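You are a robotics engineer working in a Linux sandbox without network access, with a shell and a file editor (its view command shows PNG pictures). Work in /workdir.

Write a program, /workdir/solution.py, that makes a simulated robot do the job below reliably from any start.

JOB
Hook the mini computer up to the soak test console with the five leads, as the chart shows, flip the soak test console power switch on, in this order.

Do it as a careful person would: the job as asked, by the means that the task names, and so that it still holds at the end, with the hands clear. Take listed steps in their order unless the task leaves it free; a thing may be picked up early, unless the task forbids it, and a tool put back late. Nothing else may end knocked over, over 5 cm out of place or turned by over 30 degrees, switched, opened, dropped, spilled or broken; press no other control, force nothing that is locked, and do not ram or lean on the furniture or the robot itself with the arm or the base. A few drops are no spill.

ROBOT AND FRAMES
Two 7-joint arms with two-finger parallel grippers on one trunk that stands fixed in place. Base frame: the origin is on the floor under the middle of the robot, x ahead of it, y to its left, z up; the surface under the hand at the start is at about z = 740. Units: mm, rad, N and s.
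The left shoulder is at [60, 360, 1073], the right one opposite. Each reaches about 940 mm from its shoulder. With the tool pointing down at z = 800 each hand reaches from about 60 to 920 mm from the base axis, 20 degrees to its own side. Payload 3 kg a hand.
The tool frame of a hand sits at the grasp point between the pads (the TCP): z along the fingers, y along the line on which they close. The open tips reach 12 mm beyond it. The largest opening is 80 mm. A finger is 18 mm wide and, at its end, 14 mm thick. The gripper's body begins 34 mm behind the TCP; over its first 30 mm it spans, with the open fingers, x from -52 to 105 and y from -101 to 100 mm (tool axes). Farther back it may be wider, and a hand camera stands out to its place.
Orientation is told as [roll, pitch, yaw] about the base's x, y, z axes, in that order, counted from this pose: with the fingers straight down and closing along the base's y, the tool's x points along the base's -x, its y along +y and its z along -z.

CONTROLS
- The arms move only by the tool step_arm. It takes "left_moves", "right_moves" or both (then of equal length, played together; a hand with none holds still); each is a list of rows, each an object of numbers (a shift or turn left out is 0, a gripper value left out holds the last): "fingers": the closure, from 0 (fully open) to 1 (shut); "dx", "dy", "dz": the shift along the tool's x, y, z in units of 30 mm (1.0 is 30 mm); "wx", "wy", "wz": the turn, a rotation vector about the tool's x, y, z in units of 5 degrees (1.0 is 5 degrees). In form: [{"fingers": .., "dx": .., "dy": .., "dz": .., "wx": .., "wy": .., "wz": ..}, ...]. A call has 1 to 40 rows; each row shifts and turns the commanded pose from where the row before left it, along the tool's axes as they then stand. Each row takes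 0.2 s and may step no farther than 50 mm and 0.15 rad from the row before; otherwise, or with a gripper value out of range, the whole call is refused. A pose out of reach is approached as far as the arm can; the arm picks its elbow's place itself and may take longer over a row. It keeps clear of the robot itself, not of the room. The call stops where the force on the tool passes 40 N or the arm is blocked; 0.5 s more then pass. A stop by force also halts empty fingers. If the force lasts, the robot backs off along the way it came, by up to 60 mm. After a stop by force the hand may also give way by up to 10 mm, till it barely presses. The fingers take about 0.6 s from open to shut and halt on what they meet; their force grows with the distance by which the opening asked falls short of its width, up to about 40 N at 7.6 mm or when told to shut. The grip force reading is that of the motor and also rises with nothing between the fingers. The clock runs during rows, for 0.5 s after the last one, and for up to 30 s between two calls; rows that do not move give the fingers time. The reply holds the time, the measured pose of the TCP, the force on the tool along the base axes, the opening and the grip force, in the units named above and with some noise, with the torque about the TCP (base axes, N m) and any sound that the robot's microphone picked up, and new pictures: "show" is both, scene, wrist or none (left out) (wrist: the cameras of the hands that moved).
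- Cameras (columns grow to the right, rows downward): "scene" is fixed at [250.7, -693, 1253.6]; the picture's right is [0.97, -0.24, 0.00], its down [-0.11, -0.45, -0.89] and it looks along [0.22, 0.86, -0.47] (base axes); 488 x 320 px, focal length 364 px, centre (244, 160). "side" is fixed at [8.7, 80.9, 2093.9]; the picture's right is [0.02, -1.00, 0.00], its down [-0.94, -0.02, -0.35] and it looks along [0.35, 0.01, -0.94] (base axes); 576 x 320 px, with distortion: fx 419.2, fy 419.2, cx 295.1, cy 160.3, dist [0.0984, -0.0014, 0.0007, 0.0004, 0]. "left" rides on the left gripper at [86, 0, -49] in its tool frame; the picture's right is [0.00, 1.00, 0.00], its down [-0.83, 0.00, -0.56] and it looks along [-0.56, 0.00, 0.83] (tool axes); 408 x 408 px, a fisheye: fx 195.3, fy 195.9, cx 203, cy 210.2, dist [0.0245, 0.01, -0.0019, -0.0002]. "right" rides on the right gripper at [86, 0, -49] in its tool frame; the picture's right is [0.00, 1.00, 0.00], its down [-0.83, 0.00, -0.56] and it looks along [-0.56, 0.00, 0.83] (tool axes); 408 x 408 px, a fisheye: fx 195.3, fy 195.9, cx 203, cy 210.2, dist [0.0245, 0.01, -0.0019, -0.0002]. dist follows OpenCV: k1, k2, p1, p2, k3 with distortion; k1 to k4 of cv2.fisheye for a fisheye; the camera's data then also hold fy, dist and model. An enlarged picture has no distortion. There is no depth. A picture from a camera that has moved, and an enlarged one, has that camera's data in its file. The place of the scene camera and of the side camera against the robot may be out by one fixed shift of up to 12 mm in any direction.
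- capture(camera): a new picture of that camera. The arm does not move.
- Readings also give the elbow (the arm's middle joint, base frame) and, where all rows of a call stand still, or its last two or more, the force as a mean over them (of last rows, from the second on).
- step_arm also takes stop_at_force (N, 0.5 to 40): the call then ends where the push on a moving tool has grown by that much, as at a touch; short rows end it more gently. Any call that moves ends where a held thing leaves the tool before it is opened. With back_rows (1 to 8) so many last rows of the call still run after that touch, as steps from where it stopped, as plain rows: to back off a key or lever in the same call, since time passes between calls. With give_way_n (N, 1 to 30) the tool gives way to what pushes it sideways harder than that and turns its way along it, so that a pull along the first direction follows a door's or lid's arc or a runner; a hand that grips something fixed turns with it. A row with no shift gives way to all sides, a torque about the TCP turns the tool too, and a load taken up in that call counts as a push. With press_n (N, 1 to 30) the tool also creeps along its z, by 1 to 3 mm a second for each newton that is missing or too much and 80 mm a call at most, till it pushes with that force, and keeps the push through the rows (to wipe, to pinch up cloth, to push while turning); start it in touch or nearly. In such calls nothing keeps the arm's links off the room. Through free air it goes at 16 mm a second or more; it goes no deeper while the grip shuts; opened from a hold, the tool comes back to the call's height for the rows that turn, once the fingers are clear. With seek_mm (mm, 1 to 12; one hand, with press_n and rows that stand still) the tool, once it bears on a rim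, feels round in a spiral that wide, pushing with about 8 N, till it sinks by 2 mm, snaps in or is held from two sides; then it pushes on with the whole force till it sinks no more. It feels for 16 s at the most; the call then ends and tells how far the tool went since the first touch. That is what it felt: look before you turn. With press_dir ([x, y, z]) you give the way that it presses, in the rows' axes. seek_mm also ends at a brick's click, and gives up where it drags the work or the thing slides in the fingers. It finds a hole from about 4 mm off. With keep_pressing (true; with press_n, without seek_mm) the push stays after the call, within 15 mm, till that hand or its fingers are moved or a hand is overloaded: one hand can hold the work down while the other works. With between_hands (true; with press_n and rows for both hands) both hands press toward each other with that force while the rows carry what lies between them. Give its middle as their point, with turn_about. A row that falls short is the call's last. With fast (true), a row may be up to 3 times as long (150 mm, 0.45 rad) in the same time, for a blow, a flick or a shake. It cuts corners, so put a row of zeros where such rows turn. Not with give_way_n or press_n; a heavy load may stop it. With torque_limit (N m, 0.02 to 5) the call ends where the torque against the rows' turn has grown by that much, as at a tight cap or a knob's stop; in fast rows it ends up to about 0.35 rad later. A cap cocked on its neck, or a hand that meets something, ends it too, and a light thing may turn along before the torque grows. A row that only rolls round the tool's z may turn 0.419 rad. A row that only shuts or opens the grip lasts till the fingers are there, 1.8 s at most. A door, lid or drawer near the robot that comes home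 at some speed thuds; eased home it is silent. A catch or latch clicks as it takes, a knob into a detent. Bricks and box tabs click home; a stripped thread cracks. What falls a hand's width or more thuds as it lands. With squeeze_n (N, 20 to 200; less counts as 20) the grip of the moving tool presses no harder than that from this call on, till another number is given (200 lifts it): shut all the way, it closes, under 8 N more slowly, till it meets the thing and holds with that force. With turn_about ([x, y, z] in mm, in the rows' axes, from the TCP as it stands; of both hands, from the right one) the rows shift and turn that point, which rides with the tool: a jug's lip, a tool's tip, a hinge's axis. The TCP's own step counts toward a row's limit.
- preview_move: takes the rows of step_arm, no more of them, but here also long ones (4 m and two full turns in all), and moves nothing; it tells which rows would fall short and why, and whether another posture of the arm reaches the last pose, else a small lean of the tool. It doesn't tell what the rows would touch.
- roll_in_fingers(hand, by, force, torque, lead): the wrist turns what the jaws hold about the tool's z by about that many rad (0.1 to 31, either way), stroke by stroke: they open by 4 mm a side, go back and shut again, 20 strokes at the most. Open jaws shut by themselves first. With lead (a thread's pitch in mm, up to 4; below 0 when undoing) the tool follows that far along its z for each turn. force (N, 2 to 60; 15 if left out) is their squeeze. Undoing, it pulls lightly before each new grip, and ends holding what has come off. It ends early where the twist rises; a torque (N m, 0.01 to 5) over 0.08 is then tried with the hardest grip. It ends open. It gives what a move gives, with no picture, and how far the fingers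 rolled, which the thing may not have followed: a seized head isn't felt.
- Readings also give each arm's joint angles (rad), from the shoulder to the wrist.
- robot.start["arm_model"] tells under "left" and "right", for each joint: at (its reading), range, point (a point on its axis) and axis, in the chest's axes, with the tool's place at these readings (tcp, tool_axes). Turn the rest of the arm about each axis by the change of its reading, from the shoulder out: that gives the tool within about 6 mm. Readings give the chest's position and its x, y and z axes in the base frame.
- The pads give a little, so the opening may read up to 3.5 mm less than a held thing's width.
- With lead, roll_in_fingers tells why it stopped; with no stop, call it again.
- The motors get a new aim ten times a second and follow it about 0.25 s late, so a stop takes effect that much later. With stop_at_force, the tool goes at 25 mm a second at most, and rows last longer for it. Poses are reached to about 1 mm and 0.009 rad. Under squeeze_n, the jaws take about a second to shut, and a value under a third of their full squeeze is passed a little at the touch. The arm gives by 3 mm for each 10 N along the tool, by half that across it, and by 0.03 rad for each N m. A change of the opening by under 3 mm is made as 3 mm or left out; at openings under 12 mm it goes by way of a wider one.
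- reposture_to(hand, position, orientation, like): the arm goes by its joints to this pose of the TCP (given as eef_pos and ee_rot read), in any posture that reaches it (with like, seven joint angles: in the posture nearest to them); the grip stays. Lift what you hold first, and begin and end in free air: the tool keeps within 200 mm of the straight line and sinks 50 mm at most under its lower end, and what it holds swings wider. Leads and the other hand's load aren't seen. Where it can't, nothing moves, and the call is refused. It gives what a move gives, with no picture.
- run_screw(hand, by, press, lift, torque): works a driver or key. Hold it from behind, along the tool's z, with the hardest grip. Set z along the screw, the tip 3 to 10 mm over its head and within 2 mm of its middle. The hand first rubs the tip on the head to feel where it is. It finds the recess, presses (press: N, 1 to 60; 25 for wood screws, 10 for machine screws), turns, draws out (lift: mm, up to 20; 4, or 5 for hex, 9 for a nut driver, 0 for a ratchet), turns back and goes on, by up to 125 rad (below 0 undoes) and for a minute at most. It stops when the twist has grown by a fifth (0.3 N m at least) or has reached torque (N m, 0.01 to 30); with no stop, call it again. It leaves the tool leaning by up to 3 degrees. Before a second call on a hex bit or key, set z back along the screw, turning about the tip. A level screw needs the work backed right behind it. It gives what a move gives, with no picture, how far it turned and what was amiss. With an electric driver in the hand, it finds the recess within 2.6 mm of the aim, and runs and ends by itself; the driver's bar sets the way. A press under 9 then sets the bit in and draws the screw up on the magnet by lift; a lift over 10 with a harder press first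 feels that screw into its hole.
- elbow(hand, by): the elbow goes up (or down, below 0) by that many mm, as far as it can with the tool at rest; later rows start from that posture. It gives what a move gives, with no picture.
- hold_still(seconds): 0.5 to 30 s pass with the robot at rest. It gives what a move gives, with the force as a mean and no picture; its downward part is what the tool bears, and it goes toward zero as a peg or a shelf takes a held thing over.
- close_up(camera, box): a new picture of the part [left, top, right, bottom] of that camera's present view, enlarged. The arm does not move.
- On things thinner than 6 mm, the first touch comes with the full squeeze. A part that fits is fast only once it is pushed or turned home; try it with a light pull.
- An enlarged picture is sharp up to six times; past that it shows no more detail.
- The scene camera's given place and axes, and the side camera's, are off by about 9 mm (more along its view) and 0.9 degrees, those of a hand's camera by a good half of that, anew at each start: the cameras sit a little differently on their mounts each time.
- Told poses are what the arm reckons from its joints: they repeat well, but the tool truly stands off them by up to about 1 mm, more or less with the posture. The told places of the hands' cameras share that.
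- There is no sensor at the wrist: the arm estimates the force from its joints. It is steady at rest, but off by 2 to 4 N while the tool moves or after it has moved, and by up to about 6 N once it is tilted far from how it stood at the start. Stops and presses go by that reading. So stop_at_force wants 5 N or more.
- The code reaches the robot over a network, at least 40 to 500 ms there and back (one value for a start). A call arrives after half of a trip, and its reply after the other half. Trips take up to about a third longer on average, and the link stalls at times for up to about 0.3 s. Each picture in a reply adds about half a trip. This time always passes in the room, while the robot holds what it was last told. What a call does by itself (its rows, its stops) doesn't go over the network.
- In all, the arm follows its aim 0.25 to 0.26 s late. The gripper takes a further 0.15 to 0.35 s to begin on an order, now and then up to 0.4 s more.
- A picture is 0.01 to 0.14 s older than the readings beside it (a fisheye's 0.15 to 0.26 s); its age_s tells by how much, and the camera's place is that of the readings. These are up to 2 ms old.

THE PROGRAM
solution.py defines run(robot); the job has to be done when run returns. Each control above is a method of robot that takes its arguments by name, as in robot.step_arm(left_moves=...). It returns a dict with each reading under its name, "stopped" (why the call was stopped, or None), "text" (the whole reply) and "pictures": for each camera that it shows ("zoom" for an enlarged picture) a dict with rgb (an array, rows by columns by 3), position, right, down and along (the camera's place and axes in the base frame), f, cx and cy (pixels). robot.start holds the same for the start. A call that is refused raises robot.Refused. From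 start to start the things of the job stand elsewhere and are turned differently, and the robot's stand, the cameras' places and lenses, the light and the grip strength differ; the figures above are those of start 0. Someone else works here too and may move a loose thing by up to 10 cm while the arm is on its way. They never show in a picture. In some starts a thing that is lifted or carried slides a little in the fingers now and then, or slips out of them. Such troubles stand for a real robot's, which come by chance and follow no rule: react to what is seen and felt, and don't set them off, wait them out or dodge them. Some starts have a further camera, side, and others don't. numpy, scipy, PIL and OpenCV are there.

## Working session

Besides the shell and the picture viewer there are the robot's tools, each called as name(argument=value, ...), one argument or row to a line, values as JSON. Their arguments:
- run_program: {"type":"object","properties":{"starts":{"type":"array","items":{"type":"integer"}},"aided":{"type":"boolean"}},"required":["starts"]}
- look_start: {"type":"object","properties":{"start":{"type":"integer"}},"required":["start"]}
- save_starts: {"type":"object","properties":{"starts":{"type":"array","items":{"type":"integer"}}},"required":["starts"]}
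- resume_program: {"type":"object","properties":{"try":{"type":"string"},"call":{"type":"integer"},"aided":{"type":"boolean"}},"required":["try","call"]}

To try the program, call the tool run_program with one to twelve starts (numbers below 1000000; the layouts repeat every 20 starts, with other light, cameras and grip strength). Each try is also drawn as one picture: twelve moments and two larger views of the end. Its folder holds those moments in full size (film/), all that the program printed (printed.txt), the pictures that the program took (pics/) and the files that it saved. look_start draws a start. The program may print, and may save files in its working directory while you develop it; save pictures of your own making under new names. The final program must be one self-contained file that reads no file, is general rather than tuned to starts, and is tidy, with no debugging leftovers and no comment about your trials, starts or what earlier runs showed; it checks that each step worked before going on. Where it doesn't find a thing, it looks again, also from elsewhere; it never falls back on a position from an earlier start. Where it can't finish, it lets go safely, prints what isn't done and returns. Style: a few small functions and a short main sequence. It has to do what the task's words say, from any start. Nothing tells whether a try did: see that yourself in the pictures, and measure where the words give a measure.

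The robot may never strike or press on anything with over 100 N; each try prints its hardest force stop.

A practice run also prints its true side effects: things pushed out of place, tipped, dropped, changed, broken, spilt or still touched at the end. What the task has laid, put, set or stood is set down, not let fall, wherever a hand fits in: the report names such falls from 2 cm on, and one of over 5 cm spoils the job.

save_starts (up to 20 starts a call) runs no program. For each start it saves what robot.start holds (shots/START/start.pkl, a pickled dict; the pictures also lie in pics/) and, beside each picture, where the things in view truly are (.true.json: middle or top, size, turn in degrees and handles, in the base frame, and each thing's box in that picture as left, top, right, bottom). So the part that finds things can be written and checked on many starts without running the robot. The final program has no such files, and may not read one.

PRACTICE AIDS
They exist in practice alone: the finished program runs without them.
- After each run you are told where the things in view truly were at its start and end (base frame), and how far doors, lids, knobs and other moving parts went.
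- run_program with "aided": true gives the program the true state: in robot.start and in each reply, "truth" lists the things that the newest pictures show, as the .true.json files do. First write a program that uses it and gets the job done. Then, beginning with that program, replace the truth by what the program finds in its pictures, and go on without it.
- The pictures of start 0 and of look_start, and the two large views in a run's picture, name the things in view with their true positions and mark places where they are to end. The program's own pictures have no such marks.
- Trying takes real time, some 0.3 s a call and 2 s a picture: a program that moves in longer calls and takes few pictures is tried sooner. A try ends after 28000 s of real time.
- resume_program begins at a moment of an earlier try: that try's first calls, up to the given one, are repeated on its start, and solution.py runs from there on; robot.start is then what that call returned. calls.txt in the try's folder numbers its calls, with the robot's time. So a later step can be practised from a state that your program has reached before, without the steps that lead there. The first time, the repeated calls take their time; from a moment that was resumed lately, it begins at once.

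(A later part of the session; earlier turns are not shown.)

```bash
cd /workdir; cat src/5_bench.py src/6_plan.py
```

```text
# ---------------------------------------------------------------- the bench

class Bench:
    """The two arms, and what is known of the things on the table."""

    def __init__(self, robot):
        left, right = self.arms = Arm(robot, 'left'), Arm(robot, 'right')
        left.other, right.other = right, left
        self.arm = left       # the one at work
        self.shunned = None   # the one that has just failed
        self.setbacks = 0
        self.cases = {'computer': spot_computer(View(left.lens, left.eye))[0],
                      'console': spot_console(View(right.lens, right.eye))[0]}
        self.seated = set()   # (colour, case)
        self.sight = None     # the latest survey
        self.edge = {}        # for each case, how far before it the table is known to reach
        self.loose = {}       # the poses of the plugs that it shows, by colour
        self.grips = {}       # the light grips that they can be taken with
        self.ajar = None      # the colour of a plug that sticks in its socket without being home

    def socket(self, colour, case):
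        """Pose of the socket that the chart gives to a lead."""
        return shifted(self.cases[case], left=-SOCKETS[case][CHART[colour][case]].along)

    def waiting(self, case):
        """The leads still to be plugged into a case, in their order."""
        return [colour for colour in ORDER[case] if (colour, case) not in self.seated]

    def boxes(self):
        return [(pose, *np.array(CASES[case])) for case, pose in self.cases.items()]

    def solids(self):
        """The cases, the plugs in them and the rocker."""
        plugs = [(self.socket(*plug), np.array([-42, -9, -6]), np.array([0, 9, 4])) for plug in self.seated]
        return self.boxes() + plugs + [(self.cases['console'], SWITCH - [12, 10, 12], SWITCH + [18, 10, 2])]

    def neighbours(self, colour):
        """The other loose plugs."""
        return [(pose, *extent(other)) for other, pose in self.loose.items() if other != colour]

    def obstacles(self):
        """What a swinging arm keeps off: also the table with the leads, and the chart behind the cases."""
        return self.solids() + [(np.zeros(4), np.full(3, -2000), np.array([2000, 2000, TABLE + 25])),
                                (self.cases['console'], np.array([200, -600, 0]), np.array([500, 700, 330]))]

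    def room(self, stances, opening):
        """How far a hand keeps from the cases and the plugs in them on its way through stances."""
        way = [stances[0]] + route(stances, 15, 0.15)
        return clearance(np.vstack([hand_points(stance, opening) for stance in way]), self.solids())

    def fits(self, colour, poses, grip):
        """For each pose of a plug, whether a hand can take it there with a grip."""
        hand = place(poses, hand_points(holding(colour, np.zeros(4), grip), gape(colour, grip)))
        return (clearance(hand, self.solids()) > 3) & (clearance(hand, self.neighbours(colour)) > 0.5)

    def enlist(self, *stances):
        """Park one arm and send the other, the one that has more room for all these stances, to the first."""
        offers = []
        for arm in sorted(self.arms, key=lambda arm: arm is not self.arm):
            goals, slack = arm.postures(*stances)
            if len(goals):
                offers.append((min(slack.max(), 0.3) + 0.1 * (arm is self.arm) - (arm is self.shunned), arm, goals))
                log('  offer', arm.side, slack.max())  # dev
                if offers[-1][0] > 0.3:
                    break
        if not offers:
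            raise NoWay('neither arm reaches there')
        _, self.arm, goals = max(offers, key=lambda offer: offer[0])
        self.arm.other.park(self.obstacles())
        self.arm.swing(self.obstacles(), stances[0], goals)
        return self.arm


def extent(colour):
    """Lowest and highest corner of a plug, from its pose."""
    plug = PLUGS[colour]
    return np.array([[-plug.body, -plug.width / 2, -plug.height / 2], [plug.tip / 2, plug.width / 2, plug.height / 2]])


def calibrate(bench, arm, case):
    """Find how the hand's camera truly sits, from its view of the pads against the bare table."""
    for beyond in (145, 190, 240):
        end = CASES[case][SIDE[case] > 0][1]
        stance = np.r_[place(bench.cases[case], [-10, end + SIDE[case] * beyond, 50]), 0, -0.35]
        arm.swing(bench.obstacles(), stance, arm.postures(stance)[0])
        opening = arm.grip(36)
        view = arm.look(stance[:3] + lattice([-9, 9], [-36, 36], [-6, 12]) @ tool_axes(stance).T, 'pads')
        shift, score = fit_eye(view, arm.measured(), opening)
        log('EYE', arm.side, shift, score)  # dev
        if score > 0.3:
            arm.eye[:3] = shift
            return arm.park(bench.obstacles())
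    raise Trouble(f'the {arm.side} camera does not see its fingers')


def overlook(bench, case, left=0):
    """Bring a hand, open, to where it sees a case's panel and the table before it."""
    stance = np.r_[place(bench.cases[case], [-103, left - 100 + 40 * SIDE[case], 200]), 0, -0.2]
    arm = bench.arm if np.linalg.norm((bench.arm.stance - stance) * [1, 1, 1, 500, 500]) < 25 else bench.enlist(stance)
    arm.open_wide()
    return arm


def read_panel(bench, case, view):
    """Bring a case's pose and the plugs in it up to date by a view of its panel; tell whether that shows it."""
    sight = Sight(view, [])
    filled = {colour: SOCKETS[case][CHART[colour][case]] for colour, where in bench.seated if where == case}
    free = [socket for socket in SOCKETS[case].values() if socket not in filled.values()]
    pose, score = fit_panel(view, bench.cases[case], 50, free,
                            [(socket, PLUGS[colour], sight.shows[colour]) for colour, socket in filled.items()])
    log('PANEL', case, pose, 'moved', local(bench.cases[case], pose[:3]), score, bench.arm.side)  # dev
    if score < 0.35:
        return False
    bench.cases[case] = pose
    bench.ajar = None
    for colour, plug in PLUGS.items():
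        top = place(bench.socket(colour, case), lattice([-26, -20, -14], [-3, 0, 3], [plug.height / 2]))[None]
        shows, hidden = sight.at(colour, top).mean(), sight.at('hidden', top).mean()
        log('  seated' if colour in filled else '  empty', colour, float(shows), float(hidden))  # dev
        if colour in filled and shows + hidden < 0.25:
            bench.seated.remove((colour, case))
        elif colour not in filled and shows > 0.6:
            bench.ajar = colour
    return True


def find_panel(bench, case):
    """Look at a case's panel; if it is not where it was, look for the case from higher up."""
    for ahead in (0, 40, -40):
        view = overlook(bench, case).look(place(bench.cases[case], lattice([-45, 10], [45, -240], [0])), 'panel')
        if read_panel(bench, case, view):
            return
        arm = bench.enlist(np.r_[place(bench.cases[case], [ahead, -100, 320]), 0, 0])
        arm.open_wide()
        bench.cases[case] = (spot_computer if case == 'computer' else spot_console)(arm.look(None, 'whole'))[0]
    raise Trouble(f'the sockets of the {case} are not found')


def survey(bench, case):
    """Look at a case and find the loose plugs that belong to it, from other places too if one is missing."""
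    find_panel(bench, case)
    bench.loose, pose, side = {}, bench.cases[case], SIDE[case]
    scores = dict.fromkeys(bench.waiting(case), 0.25)
    for left in (0, 130 * side, -160 * side):
        missing = [colour for colour, score in scores.items() if score < 0.4]
        if not missing:
            break
        middle = left - 100 + 40 * side
        area = pose, (-265, middle - 250), (50, middle + 250)
        view = overlook(bench, case, left).look(place(pose, lattice([-250, 0], [middle - 230, middle + 230], [-40])), 'survey')
        sight = Sight(view, bench.boxes())
        bench.sight = bench.sight if left else sight
        for colour in missing:
            found = sight.plugs(colour, area, 1.2 * side)
            log('  seen', colour, *[np.r_[local(pose, plug[:3])[:2], plug[3], score] for plug, score in found], truly(view, colour, found[0][0]))  # dev
            if case == 'computer':  # the lead's other end may be in view, too
                found = [(plug, score) for plug, score in found if np.sin(plug[3]) > -0.5 or local(pose, plug[:3])[1] > -200]
                found = sorted((item for item in found if item[1] > 0.7 * found[0][1]), key=lambda item: -item[0][1])
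            if found and found[0][1] > scores[colour]:
                bench.loose[colour], scores[colour] = found[0]
    bench.edge.setdefault(case, max([150] + [-local(pose, plug[:3])[0] for plug in bench.loose.values()]))


def truly(view, colour, pose):  # dev
    found = [shifted(np.r_[t['centre'], np.radians(t['yaw'] + 90)], t['size'][2] / 2 - PLUGS[colour].tip) for t in view.truth or [] if t['name'].startswith(colour) and 'plug' in t['name']]  # dev
    return min([np.r_[local(pose, t[:3]), (t[3] - pose[3] + np.pi) % (2 * np.pi) - np.pi] for t in found], key=np.linalg.norm, default=None)  # dev


# ---------------------------------------------------------------- planning

def covered(bench, colour, poses, back, reach=18):
    """For each pose of a plug, how much other leads cover the ground where the fingers come down to take it."""
    edge = PLUGS[colour].width / 2 + np.arange(2, reach, 2)
    return bench.sight.clutter(colour, poses, lattice(np.arange(-9, 10, 3) - back, np.r_[-edge, edge]))


def grips(bench, colour):
    """The light grips that a plug can be taken with where it lies, the best first."""
    pose = bench.loose[colour][None]
    backs = {back: abs(back - 17) / 30 + 2 * covered(bench, colour, pose, back, 7)[0]
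             for back in range(-3, PLUGS[colour].body + 5, 5)}
    options = (Grip(back, LIGHT.height, tilt, skew)
               for back, tilt, skew in product(backs, (0, 0.17, -0.3, 0.33, -0.55), (0, 0.3, -0.3, 0.55, -0.55)))
    return sorted((grip for grip in options if bench.fits(colour, pose, grip)[0]),
                  key=lambda grip: backs[grip.back] + abs(grip.tilt) + 1.5 * abs(grip.skew))


def cramped(bench, colour):
    """Whether a plug lies too close to a case to be taken squarely."""
    return all(bench.room([holding(colour, bench.loose[colour], grip)], gape(colour, grip)) < 3 for grip in (LIGHT, FIRM))


def stroke(bench, case, colour):
    """How far out a plug has to come for the hand to fit between it and the cases."""
    plug, out = bench.loose[colour], place(bench.cases[case] * [0, 0, 0, 1], [-1, 0, 0])
    for length in range(30, 150, 5):
        if bench.room([holding(colour, plug + np.r_[out, 0] * (length - 5), LIGHT)], 30) > 3:
            break
    return length


def lane(bench, case, colour):
    """The ground that raking a plug out sweeps."""
    points = local(bench.cases[case], place(bench.loose[colour], [[PLUGS[colour].tip, 0, 0], [-60, 0, 0]]))
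    return (bench.cases[case], points.min(0) - [stroke(bench, case, colour) + 40, 8, 50],
            points.max(0) + [0, 8, 50])


def corridor(bench, case, colour):
    """The ground that a lead's cable comes to lie on when it is plugged in."""
    socket = bench.socket(colour, case)
    out = min(local(socket, bench.loose.get(colour, socket)[:3])[0], -120)
    return socket, np.array([out - 15, -30 - 10 * SIDE[case], -99]), np.array([0, 30 - 10 * SIDE[case], 0])


def inside(colour, poses, zones, margin=0):
    """For each pose of a plug, whether it comes within a margin of one of the zones."""
    return np.zeros(len(poses), bool) | (clearance(place(poses, brick(*extent(colour))), zones) < margin)


def spots(bench, case, colour):
    """Poses to draw a plug to, the best first: out of the way, on bare table, and with no slack in its cable."""
    pose, plug, now = bench.cases[case], PLUGS[colour], bench.loose[colour]
    cable = bench.sight.cable(colour, now)
    anchor = cable[-1] - [0, SIDE[case] * 8 * (25 - len(cable)), 0]
    points = place(pose, lattice(np.arange(-min(bench.edge[case], 210), -50, 5), np.arange(*GROUND[case], 8), [0]))
    points[:, 2] = now[2]
    poses = np.c_[points, np.arctan2(*(points - anchor)[:, 1::-1].T)]
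    earlier = bench.waiting(case)[:bench.waiting(case).index(colour)]
    stuck = [other for other in bench.loose if other != colour and cramped(bench, other)]
    zones = [corridor(bench, case, other) for other in earlier] + [lane(bench, case, other) for other in stuck]
    swept = np.concatenate([np.linspace(anchor, now[:3] + share * (points - now[:3]), 14, axis=1)[:, 3:-3]
                            for share in (0.3, 0.6, 1)], axis=1)
    slack = np.linalg.norm(now[:3] - anchor) - np.linalg.norm(points - anchor, axis=1)
    cost = (np.linalg.norm(points - now[:3], axis=1) + 3 * np.maximum(slack, 0) + 3 * np.maximum(300 - points[:, 0], 0)
            + 2000 * (covered(bench, colour, poses, FIRM.back) + bench.sight.clutter(colour, poses, brick(*extent(colour))[:, :2]))
            + 1300 * inside(colour, poses, zones) + 300 * inside(colour, poses, zones, 8) + 200 * (clearance(swept, bench.neighbours(colour)) < 5)
            + 400 * inside(colour, poses, bench.neighbours(colour), 22))
    if case == 'console':
        needed = np.linalg.norm(place(poses, [-45, 0, 0]) - place(bench.socket(colour, 'computer'), [-42, 0, 0]), axis=1)
        cost += 100 * np.maximum(needed - 380, 0)
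    order = np.argsort(cost)[:700]
    for shift in (0, 6):
        order = order[bench.fits(colour, poses[order] + [shift, 0, 0, 0], LIGHT if earlier else FIRM)]
    log('  spot costs', cost[order][:60:12])  # dev
    return poses[order]


def carry(bench, case, start, goal):
    """Stances that lead a held plug from one stance to another, far enough out to turn the hand."""
    pose = bench.cases[case]
    outward = -np.r_[np.cos(pose[3]), np.sin(pose[3]), 0, 0, 0]
    for out in range(100, 200, 15):
        way = [start, *[stance + outward * max(out + local(pose, stance[:3])[0], 0) for stance in (start, goal)], goal]
        if bench.room(way, 20) > min(bench.room([start], 20), bench.room([goal], 20), 9) - 1:
            break
    return [b for a, b in zip(way, way[1:]) if np.linalg.norm(b - a) > 0.01]


def approach(bench, case, start, goal):
    """Stances that lead a held plug to its socket: close along the panel, so that its cable bows out least."""
    pose = bench.cases[case]
    start, above = (np.r_[stance[:2], goal[2] + 25, stance[3:]] for stance in (start, goal))  # the hand is over the cases
    return [start, shifted(above, left=0.7 * local(goal, start[:3])[1]), above, goal]


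def lookout(bench, stance):
    """The stance above a low one from which a hand, wide open, looks at what it is to take."""
    for up in (62, 80, 105):
        if bench.room([shifted(stance, up=up)], 80) > 8:
            break
    return shifted(stance, up=up)


def rakes(bench, case, colour):
    """Ways to rake a plug out, the best first: where the fingers come down, how far they go, and whether to the table."""
    pose, plug, found = bench.cases[case], PLUGS[colour], []
    body = local(pose, place(bench.loose[colour], brick(*extent(colour))))
    cable = local(pose, bench.sight.cable(colour, bench.loose[colour]))
    lead = np.vstack([body, cable + [2, 0, 0]])
    middle = local(pose, place(bench.loose[colour], [-plug.body / 2 - 3, 0, 0]))
    for behind, spot in [(0, middle)] + [(6 + 8 * count, spot) for count, spot in enumerate(cable) if count > 1]:
        across = lead[abs(lead[:, 1] - spot[1]) < 16]
        edge = across[abs(across[:, 0] - spot[0]) < 35, 0].max() + 5
        point = place(pose, [edge, spot[1], -41 if behind else -37.5])
        covered = bench.sight.clutter(colour, np.r_[point[:2], TABLE + plug.height / 2, pose[3]][None],
                                      lattice([0, 3, 6], np.arange(-14, 15, 4)))[0]
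        length = min(stroke(bench, case, colour) + 5 + 0.5 * max(behind - 25, 0), max(edge + 135, 35))
        for awkward, turn, tilt in (0, 0, 0.1), (3, 0, 0.25), (8, 0, 0.42), (25, np.pi, -0.5), (35, np.pi, -0.75):
            stance = poking(point, pose[3] + turn, tilt)
            room = bench.room([shifted(stance, -back * np.cos(turn)) for back in (3, 40)], 0)
            if room > 1 and clearance(hand_points(stance, 0), bench.neighbours(colour)) > 1:
                cost = behind + awkward + 200 * covered * bool(behind) + 6 * max(6 - room, 0)
                found.append((cost, stance, length * np.cos(turn), bool(behind)))
    return [option[1:] for option in sorted(found, key=lambda option: option[0])]


def choices(bench, case, tried):
    """Steps that bring the work on, each with its lead, the most urgent first."""
    pose, first = bench.cases[case], bench.waiting(case)[0]
    outermost = sorted(bench.loose, key=lambda colour: local(pose, bench.loose[colour][:3])[0])
    free = [colour for colour in outermost if bench.grips[colour]]

    def clearing(zone, owner):
        return [(move, colour) for colour in free if colour != owner and tried[move, colour] < 4
                and inside(colour, bench.loose[colour][None], [zone])]

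    if bench.ajar:
        yield push_on, bench.ajar
    for colour in outermost:
        if cramped(bench, colour) and (colour == first or tried[rake, colour] < 4):
            if colour in free and tried[move, colour] < 2 + tried[rake, colour]:
                yield move, colour
            yield from clearing(lane(bench, case, colour), colour)
            yield rake, colour
    if first in free:
        yield from clearing(corridor(bench, case, first), first)
        log('  covered', first, covered(bench, first, bench.loose[first][None], FIRM.back))  # dev
        if covered(bench, first, bench.loose[first][None], FIRM.back) > 0.03 and tried[stage, first] <= tried[plug_in, first]:
            yield stage, first
        if tried[plug_in, first] <= 2 * tried[move, first] + 1:
            yield plug_in, first
        yield from ((step, first) for step in (move, plug_in))
    elif first in bench.loose:
        yield from clearing((bench.loose[first], *extent(first) + [[-25], [25]]), first)
        yield rake, first
```

```bash
cd /workdir; cat src/7_steps.py src/9_main.py; cat dev/build.sh
```

```text
# ---------------------------------------------------------------- steps

def square(bench, case):
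    """Ease both ends of a case back against the rail behind it, so that it will not give way to the plugs."""
    pose, (low, high) = bench.cases[case], CASES[case]
    outer, inner = (poking(place(pose, [-30, (low[1] + high[1]) / 2 + SIDE[case] * left, 2]), pose[3], 0.45) for left in (75, -75))
    arm = bench.enlist(shifted(outer, up=70), outer, shifted(outer, 50), inner, shifted(inner, 50))
    arm.grip(0)
    for stance in outer, inner:
        arm.travel(stance)
        arm.slide(shifted(stance, 50), step=1.3, stop_at_force=26)
        log('  SQUARE', case, local(stance, arm.stance[:3]), arm.read('contact_force'))  # dev
        arm.slide(stance)
    let_go(arm)
    find_panel(bench, case)


def look_closely(bench, colour):
    """Pose of a loose plug, from a close view by the hand above it."""
    rough = bench.loose[colour]
    bench.arm.open_wide()
    view = bench.arm.look(place(rough, lattice([-60, 25], [-40, 40], [0])), 'hover_' + colour)
    pose, score = Sight(view, bench.boxes()).plugs(colour, (rough, (-35, -18), (5, 18)), rough[3])[0]
    log('  hover', colour, local(rough, pose[:3]), pose[3] - rough[3], score, 'truly', truly(view, colour, pose))  # dev
    pose[3] = rough[3] + (pose[3] - rough[3] + np.pi) % (2 * np.pi) - np.pi
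    if score < 0.5 or abs(pose[3] - rough[3]) > 0.6:
        raise Trouble(f'the {colour} plug is not where it was seen')
    return pose


def lower(arm, stance, most):
    """Come down gently to a stance; something may stop the hand so far above it at most."""
    arm.slide(stance, step=2.5, stop_at_force=6)
    if arm.stance[2] - stance[2] > most:
        raise Trouble('the hand came down on something')


def take(bench, colour, grip, later):
    """Take a loose plug, with an arm that can go on through later stances; tell the grip that it got."""
    width, stance = PLUGS[colour].width, holding(colour, bench.loose[colour], grip)
    arm = bench.enlist(lookout(bench, stance), stance, *later)
    pose = look_closely(bench, colour)
    arm.grip(gape(colour, grip))
    stance = holding(colour, pose, grip)
    if arm.slide(shifted(stance, up=15), step=5, stop_at_force=10):
        raise Trouble('the hand came down on something')
    lower(arm, stance, 5.5 - grip.height)
    held = arm.grip(0)
    log('  held', colour, grip, arm.stance[2] - stance[2], held - width)  # dev
    if not (width - 4 if grip is FIRM else 4) < held < width + 1.5:
        raise Trouble(f'the fingers did not shut on the {colour} plug alone')
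    return grip._replace(height=grip.height + arm.stance[2] - stance[2], skew=0)


def still_held(arm, colour):
    if arm.read('grip_width') < arm.held - 3:
        raise Trouble(f'the {colour} plug slipped out of the fingers')


def let_go(arm):
    """Set down what the hand may hold, and rise."""
    if arm.stance[2] < TABLE + 85:
        if arm.held is not None and arm.read('grip_width') > 2:
            arm.slide(np.r_[arm.stance[:2], min(TABLE + 12, arm.stance[2]), arm.stance[3:]], step=4, stop_at_force=6)
        if arm.held is not None:
            arm.grip(arm.read('grip_width') + 9)
        arm.slide(np.r_[arm.stance[:2], TABLE + 90, arm.stance[3:]])


def move(bench, case, colour, attempt, most_covered=1):
    """Draw a plug to a better place."""
    options, places = bench.grips[colour][:40], spots(bench, case, colour)[:60]
    places = places[covered(bench, colour, places, FIRM.back) <= most_covered] if len(places) else places
    for spot, grip in product(places[::12], options[attempt % 2:] + options[:attempt % 2]):
        start, end = holding(colour, bench.loose[colour], grip), holding(colour, spot, grip._replace(skew=0))
        if not bench.fits(colour, spot[None], grip._replace(skew=0))[0]:
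            continue
        way = carry(bench, case, shifted(start, up=22), shifted(end, up=22))
        with suppress(NoWay):
            grip = take(bench, colour, grip, [*way, end])
            log('  to', local(bench.cases[case], spot[:3]), spot[3], grip)  # dev
            arm = bench.arm
            arm.travel(shifted(arm.stance, up=22), *way)
            still_held(arm, colour)
            arm.slide(holding(colour, spot, grip), step=4, stop_at_force=6)
            arm.grip(PLUGS[colour].width + 7)
            return let_go(arm)
    raise NoWay(f'there is no place for the {colour} plug')


def stage(bench, case, colour, attempt):
    """Draw a plug to where the table is bare round it."""
    move(bench, case, colour, attempt, 0.015)


def rake(bench, case, colour, attempt):
    """Draw a plug away from the cases with shut fingers."""
    options = rakes(bench, case, colour)
    for stance, length, to_table in options[2 * attempt % max(len(options), 1):][:30]:
        out, high = -np.sign(length), TABLE + 125 - stance[2]
        above = np.r_[shifted(stance, 68 + 55 * out, 0, high)[:4], -0.3]
        with suppress(NoWay):
            arm = bench.enlist(above, shifted(stance, up=high), stance, shifted(stance, -length))
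            log('  rake', local(bench.cases[case], stance[:3]), stance[3:], length, to_table, bench.room([stance], 0))  # dev
            stance[:2] += (look_closely(bench, colour) - bench.loose[colour])[:2]
            arm.grip(0)
            arm.travel(shifted(stance, 9 * out, 0, high), shifted(stance, 9 * out, 0, 17))
            if arm.slide(shifted(stance, up=15), step=1.2, stop_at_force=5):
                arm.slide(shifted(arm.stance, out))
            lower(arm, np.r_[arm.stance[:2], stance[2] - 3 * to_table, stance[3:]], 3.5)
            arm.slide(shifted(arm.stance, up=0.6))
            arm.slide(shifted(arm.stance, -length), step=5, stop_at_force=15)
            arm.slide(shifted(arm.stance, -5 * out, 0, 14))
            return let_go(arm)
    raise NoWay(f'the fingers cannot get behind the {colour} plug')


def push(arm, length, force):
    """Push straight ahead, slowly, till the push is so hard; tell whether a plug has snapped in."""
    arm.slide(shifted(arm.stance, length), step=0.9, stop_at_force=force)
    log('  pushed', force, local(arm.aim[:4], arm.read('eef_pos')), arm.read('contact_force'), arm.sounds)  # dev
    return arm.heard('snap')


def seat(bench, case, colour):
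    """Push the held plug home and let it go, feeling for the hole if it does not go in; tell whether it did."""
    arm = bench.arm
    arm.sounds.clear()
    if not (push(arm, 35, 22) or push(arm, 15, 34)):
        still_held(arm, colour)
        arm.slide(shifted(arm.stance, -2))
        arm.seek()
        if not (arm.heard('snap') or push(arm, 20, 34)):
            return False
    bench.seated.add((colour, case))
    arm.slide(shifted(arm.stance, 0.15 * min(arm.read('contact_force')[0], 0)))
    arm.grip(arm.read('grip_width') + 5)
    arm.slide(shifted(arm.stance, up=30), step=5)
    arm.travel(shifted(arm.stance, -15, 0, 35))
    return True


def sight_socket(bench, case, colour):
    """How far to the left of its supposed place a socket is seen from the hand that holds its plug before it."""
    arm = bench.arm
    still_held(arm, colour)
    view = arm.look(arm.stance[:3] + lattice([-65, 15], [-22, 22], [0, 12]) @ tool_axes(arm.stance).T, 'held_' + colour)
    seen, score = fit_panel(view, bench.cases[case], 10, [SOCKETS[case][CHART[colour][case]]])
    log('  socket', local(bench.cases[case], seen[:3]), score, 'in hand', truly(view, colour, shifted(arm.stance[:4], *-holding(colour, np.zeros(4), FIRM)[:3])))  # dev
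    if score < 0.3:
        raise Trouble(f'the socket for the {colour} plug is not seen')
    return local(bench.cases[case], seen[:3])[1]


def plug_in(bench, case, colour, attempt):
    """Take a plug and push it into its socket; bring it back if it does not go in."""
    tip, socket = PLUGS[colour].tip, bench.socket(colour, case)
    if not bench.fits(colour, bench.loose[colour][None], FIRM)[0]:
        raise NoWay(f'there is no room for a firm grip on the {colour} plug')
    home = holding(colour, socket, FIRM)
    way = approach(bench, case, holding(colour, bench.loose[colour], FIRM), shifted(home, -tip - 32))
    home = holding(colour, socket, take(bench, colour, FIRM, [*way, home, shifted(home, up=40)]))
    arm = bench.arm
    arm.aim = home  # dev
    arm.travel(*way)
    arm.slide(shifted(home, -tip - 4, sight_socket(bench, case, colour)), step=5, stop_at_force=10)
    if not seat(bench, case, colour):
        arm.slide(way[-1], step=3)
        sight_socket(bench, case, colour)
        arm.travel(*way[-2::-1])
        raise Trouble(f'the {colour} plug did not go into the {case}')


def push_on(bench, case, colour, attempt):
    """Take a plug that sticks in its socket and push it home."""
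    stance = holding(colour, shifted(bench.socket(colour, case), -4), FIRM)
    arm = bench.enlist(shifted(stance, -15, 0, 65), stance, shifted(stance, 25))
    arm.aim = stance  # dev
    arm.grip(PLUGS[colour].width + 4)
    arm.travel(shifted(stance, up=25))
    lower(arm, stance, 4)
    arm.grip(0)
    if not seat(bench, case, colour):
        arm.slide(shifted(stance, -40), step=3)
        raise Trouble(f'the {colour} plug did not go home in the {case}')


def advance(bench, case, tried):
    """Look, and do the most urgent step that there is a way for; tell whether there was anything to do."""
    survey(bench, case)
    if not bench.waiting(case):
        return False
    bench.grips = {colour: grips(bench, colour) for colour in bench.loose}
    for step, colour in choices(bench, case, tried):
        log('STEP', step.__name__, colour, case, tried[step, colour], bench.arm.reply['time'])  # dev
        tried[step, colour] += 1
        with suppress(NoWay):
            step(bench, case, colour, tried[step, colour] - 1)
            return True
    raise Trouble(f'no way is found to plug the {bench.waiting(case)[0]} lead into the {case}')


def persist(bench, action, *arguments):
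    """Do something till it works, letting go and changing arms after each setback."""
    while True:
        try:
            result = action(bench, *arguments)
            bench.shunned = None
            return result
        except Trouble as trouble:
            log('TROUBLE', trouble)  # dev
            bench.setbacks += 1
            if bench.setbacks > PATIENCE:
                raise
            let_go(bench.arm)
            bench.shunned = bench.arm


def hook_up(bench, case):
    """Plug all five leads into a case; tell whether there was anything to do."""
    tried = Counter()
    for _ in range(60):
        if not persist(bench, advance, case, tried):
            return bool(tried)
    raise Trouble(f'the leads would not all go into the {case}')


PATIENCE = 14


def rocker(bench):
    """Points that cover the red rocker as it is seen from a set place, in the console's frame."""
    pose = bench.cases['console']
    top = place(pose, SWITCH)
    arm = bench.enlist(poking(top + [0, 0, 60], pose[3], 0.25))
    arm.open_wide()
    view = arm.look(top + lattice([-35, 35], [-35, 35], [0]), 'switch')
    rgb, points = plan_of(view, top[2], top[:2] - 35, top[:2] + 35, 3)
    red = local(pose, points[np.nan_to_num(redness(rgb)) > 0.5])
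    log('SWITCH', len(red), len(red) and np.percentile(red, 99, axis=0), arm.sounds, [(t['now'], local(pose, t['pivot'])) for t in view.truth or [] if 'switch' in t['name']])  # dev
    if len(red) < 2000:
        raise Trouble('the rocker is not seen')
    return red


def press(bench, point, force):
    """Press down on a point of the console's top with shut fingers; tell whether something clicked."""
    stance = poking(place(bench.cases['console'], point), bench.cases['console'][3], -0.25)
    arm = bench.enlist(shifted(stance, up=60), shifted(stance, up=-14))
    arm.grip(0)
    arm.travel(shifted(stance, up=10))
    arm.sounds.clear()
    arm.slide(shifted(stance, up=-14), step=0.7, stop_at_force=force)
    arm.slide(shifted(stance, up=50))
    return arm.heard('click')


def switch_on(bench):
    """Press the rocker's raised far edge down, and see that its top has tipped away from the camera."""
    off = persist(bench, rocker)
    for force, beyond in (12, 8), (24, 4), (34, 11):
        edge = [np.percentile(off[:, 0], 99) + beyond, np.median(off[:, 1]), SWITCH[2]]
        clicked = persist(bench, press, edge, force)
        if len(persist(bench, rocker)) < (0.96 if clicked else 0.9) * len(off):
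            return
    raise Trouble('the rocker did not go over')


def run(robot):
    bench = Bench(robot)
    try:
        for arm, case in zip(bench.arms, ORDER):
            calibrate(bench, arm, case)
        for action, case in product((find_panel, square), reversed(ORDER)):
            persist(bench, action, case)
        hook_up(bench, 'computer')
        while hook_up(bench, 'console') and hook_up(bench, 'computer'):
            pass
        switch_on(bench)
    except Trouble as trouble:
        missing = [f'the {colour} lead is not in the {case}' for case in ORDER for colour in bench.waiting(case)]
        print(f'Stopped, as {trouble}. Not done:', ', '.join(missing + ['the console is not switched on']))
    except Exception:  # dev
        import traceback  # dev
        log('TROUBLE CRASH', traceback.format_exc())  # dev
        print('CRASH')  # dev
    for leave in let_go, lambda arm: arm.park(bench.obstacles()):
        with suppress(Trouble):
            leave(bench.arm)
    log('END', bench.arm.reply['time'])  # dev
#!/bin/bash
# build.sh [main file]: dev build -> solution.py
cd /workdir; cat src/[1-8]_*.py ${1:-src/9_main.py} > solution.py; python -m pyflakes solution.py 2>/dev/null; python -c "import ast;ast.parse(open('/workdir/solution.py').read())"
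```

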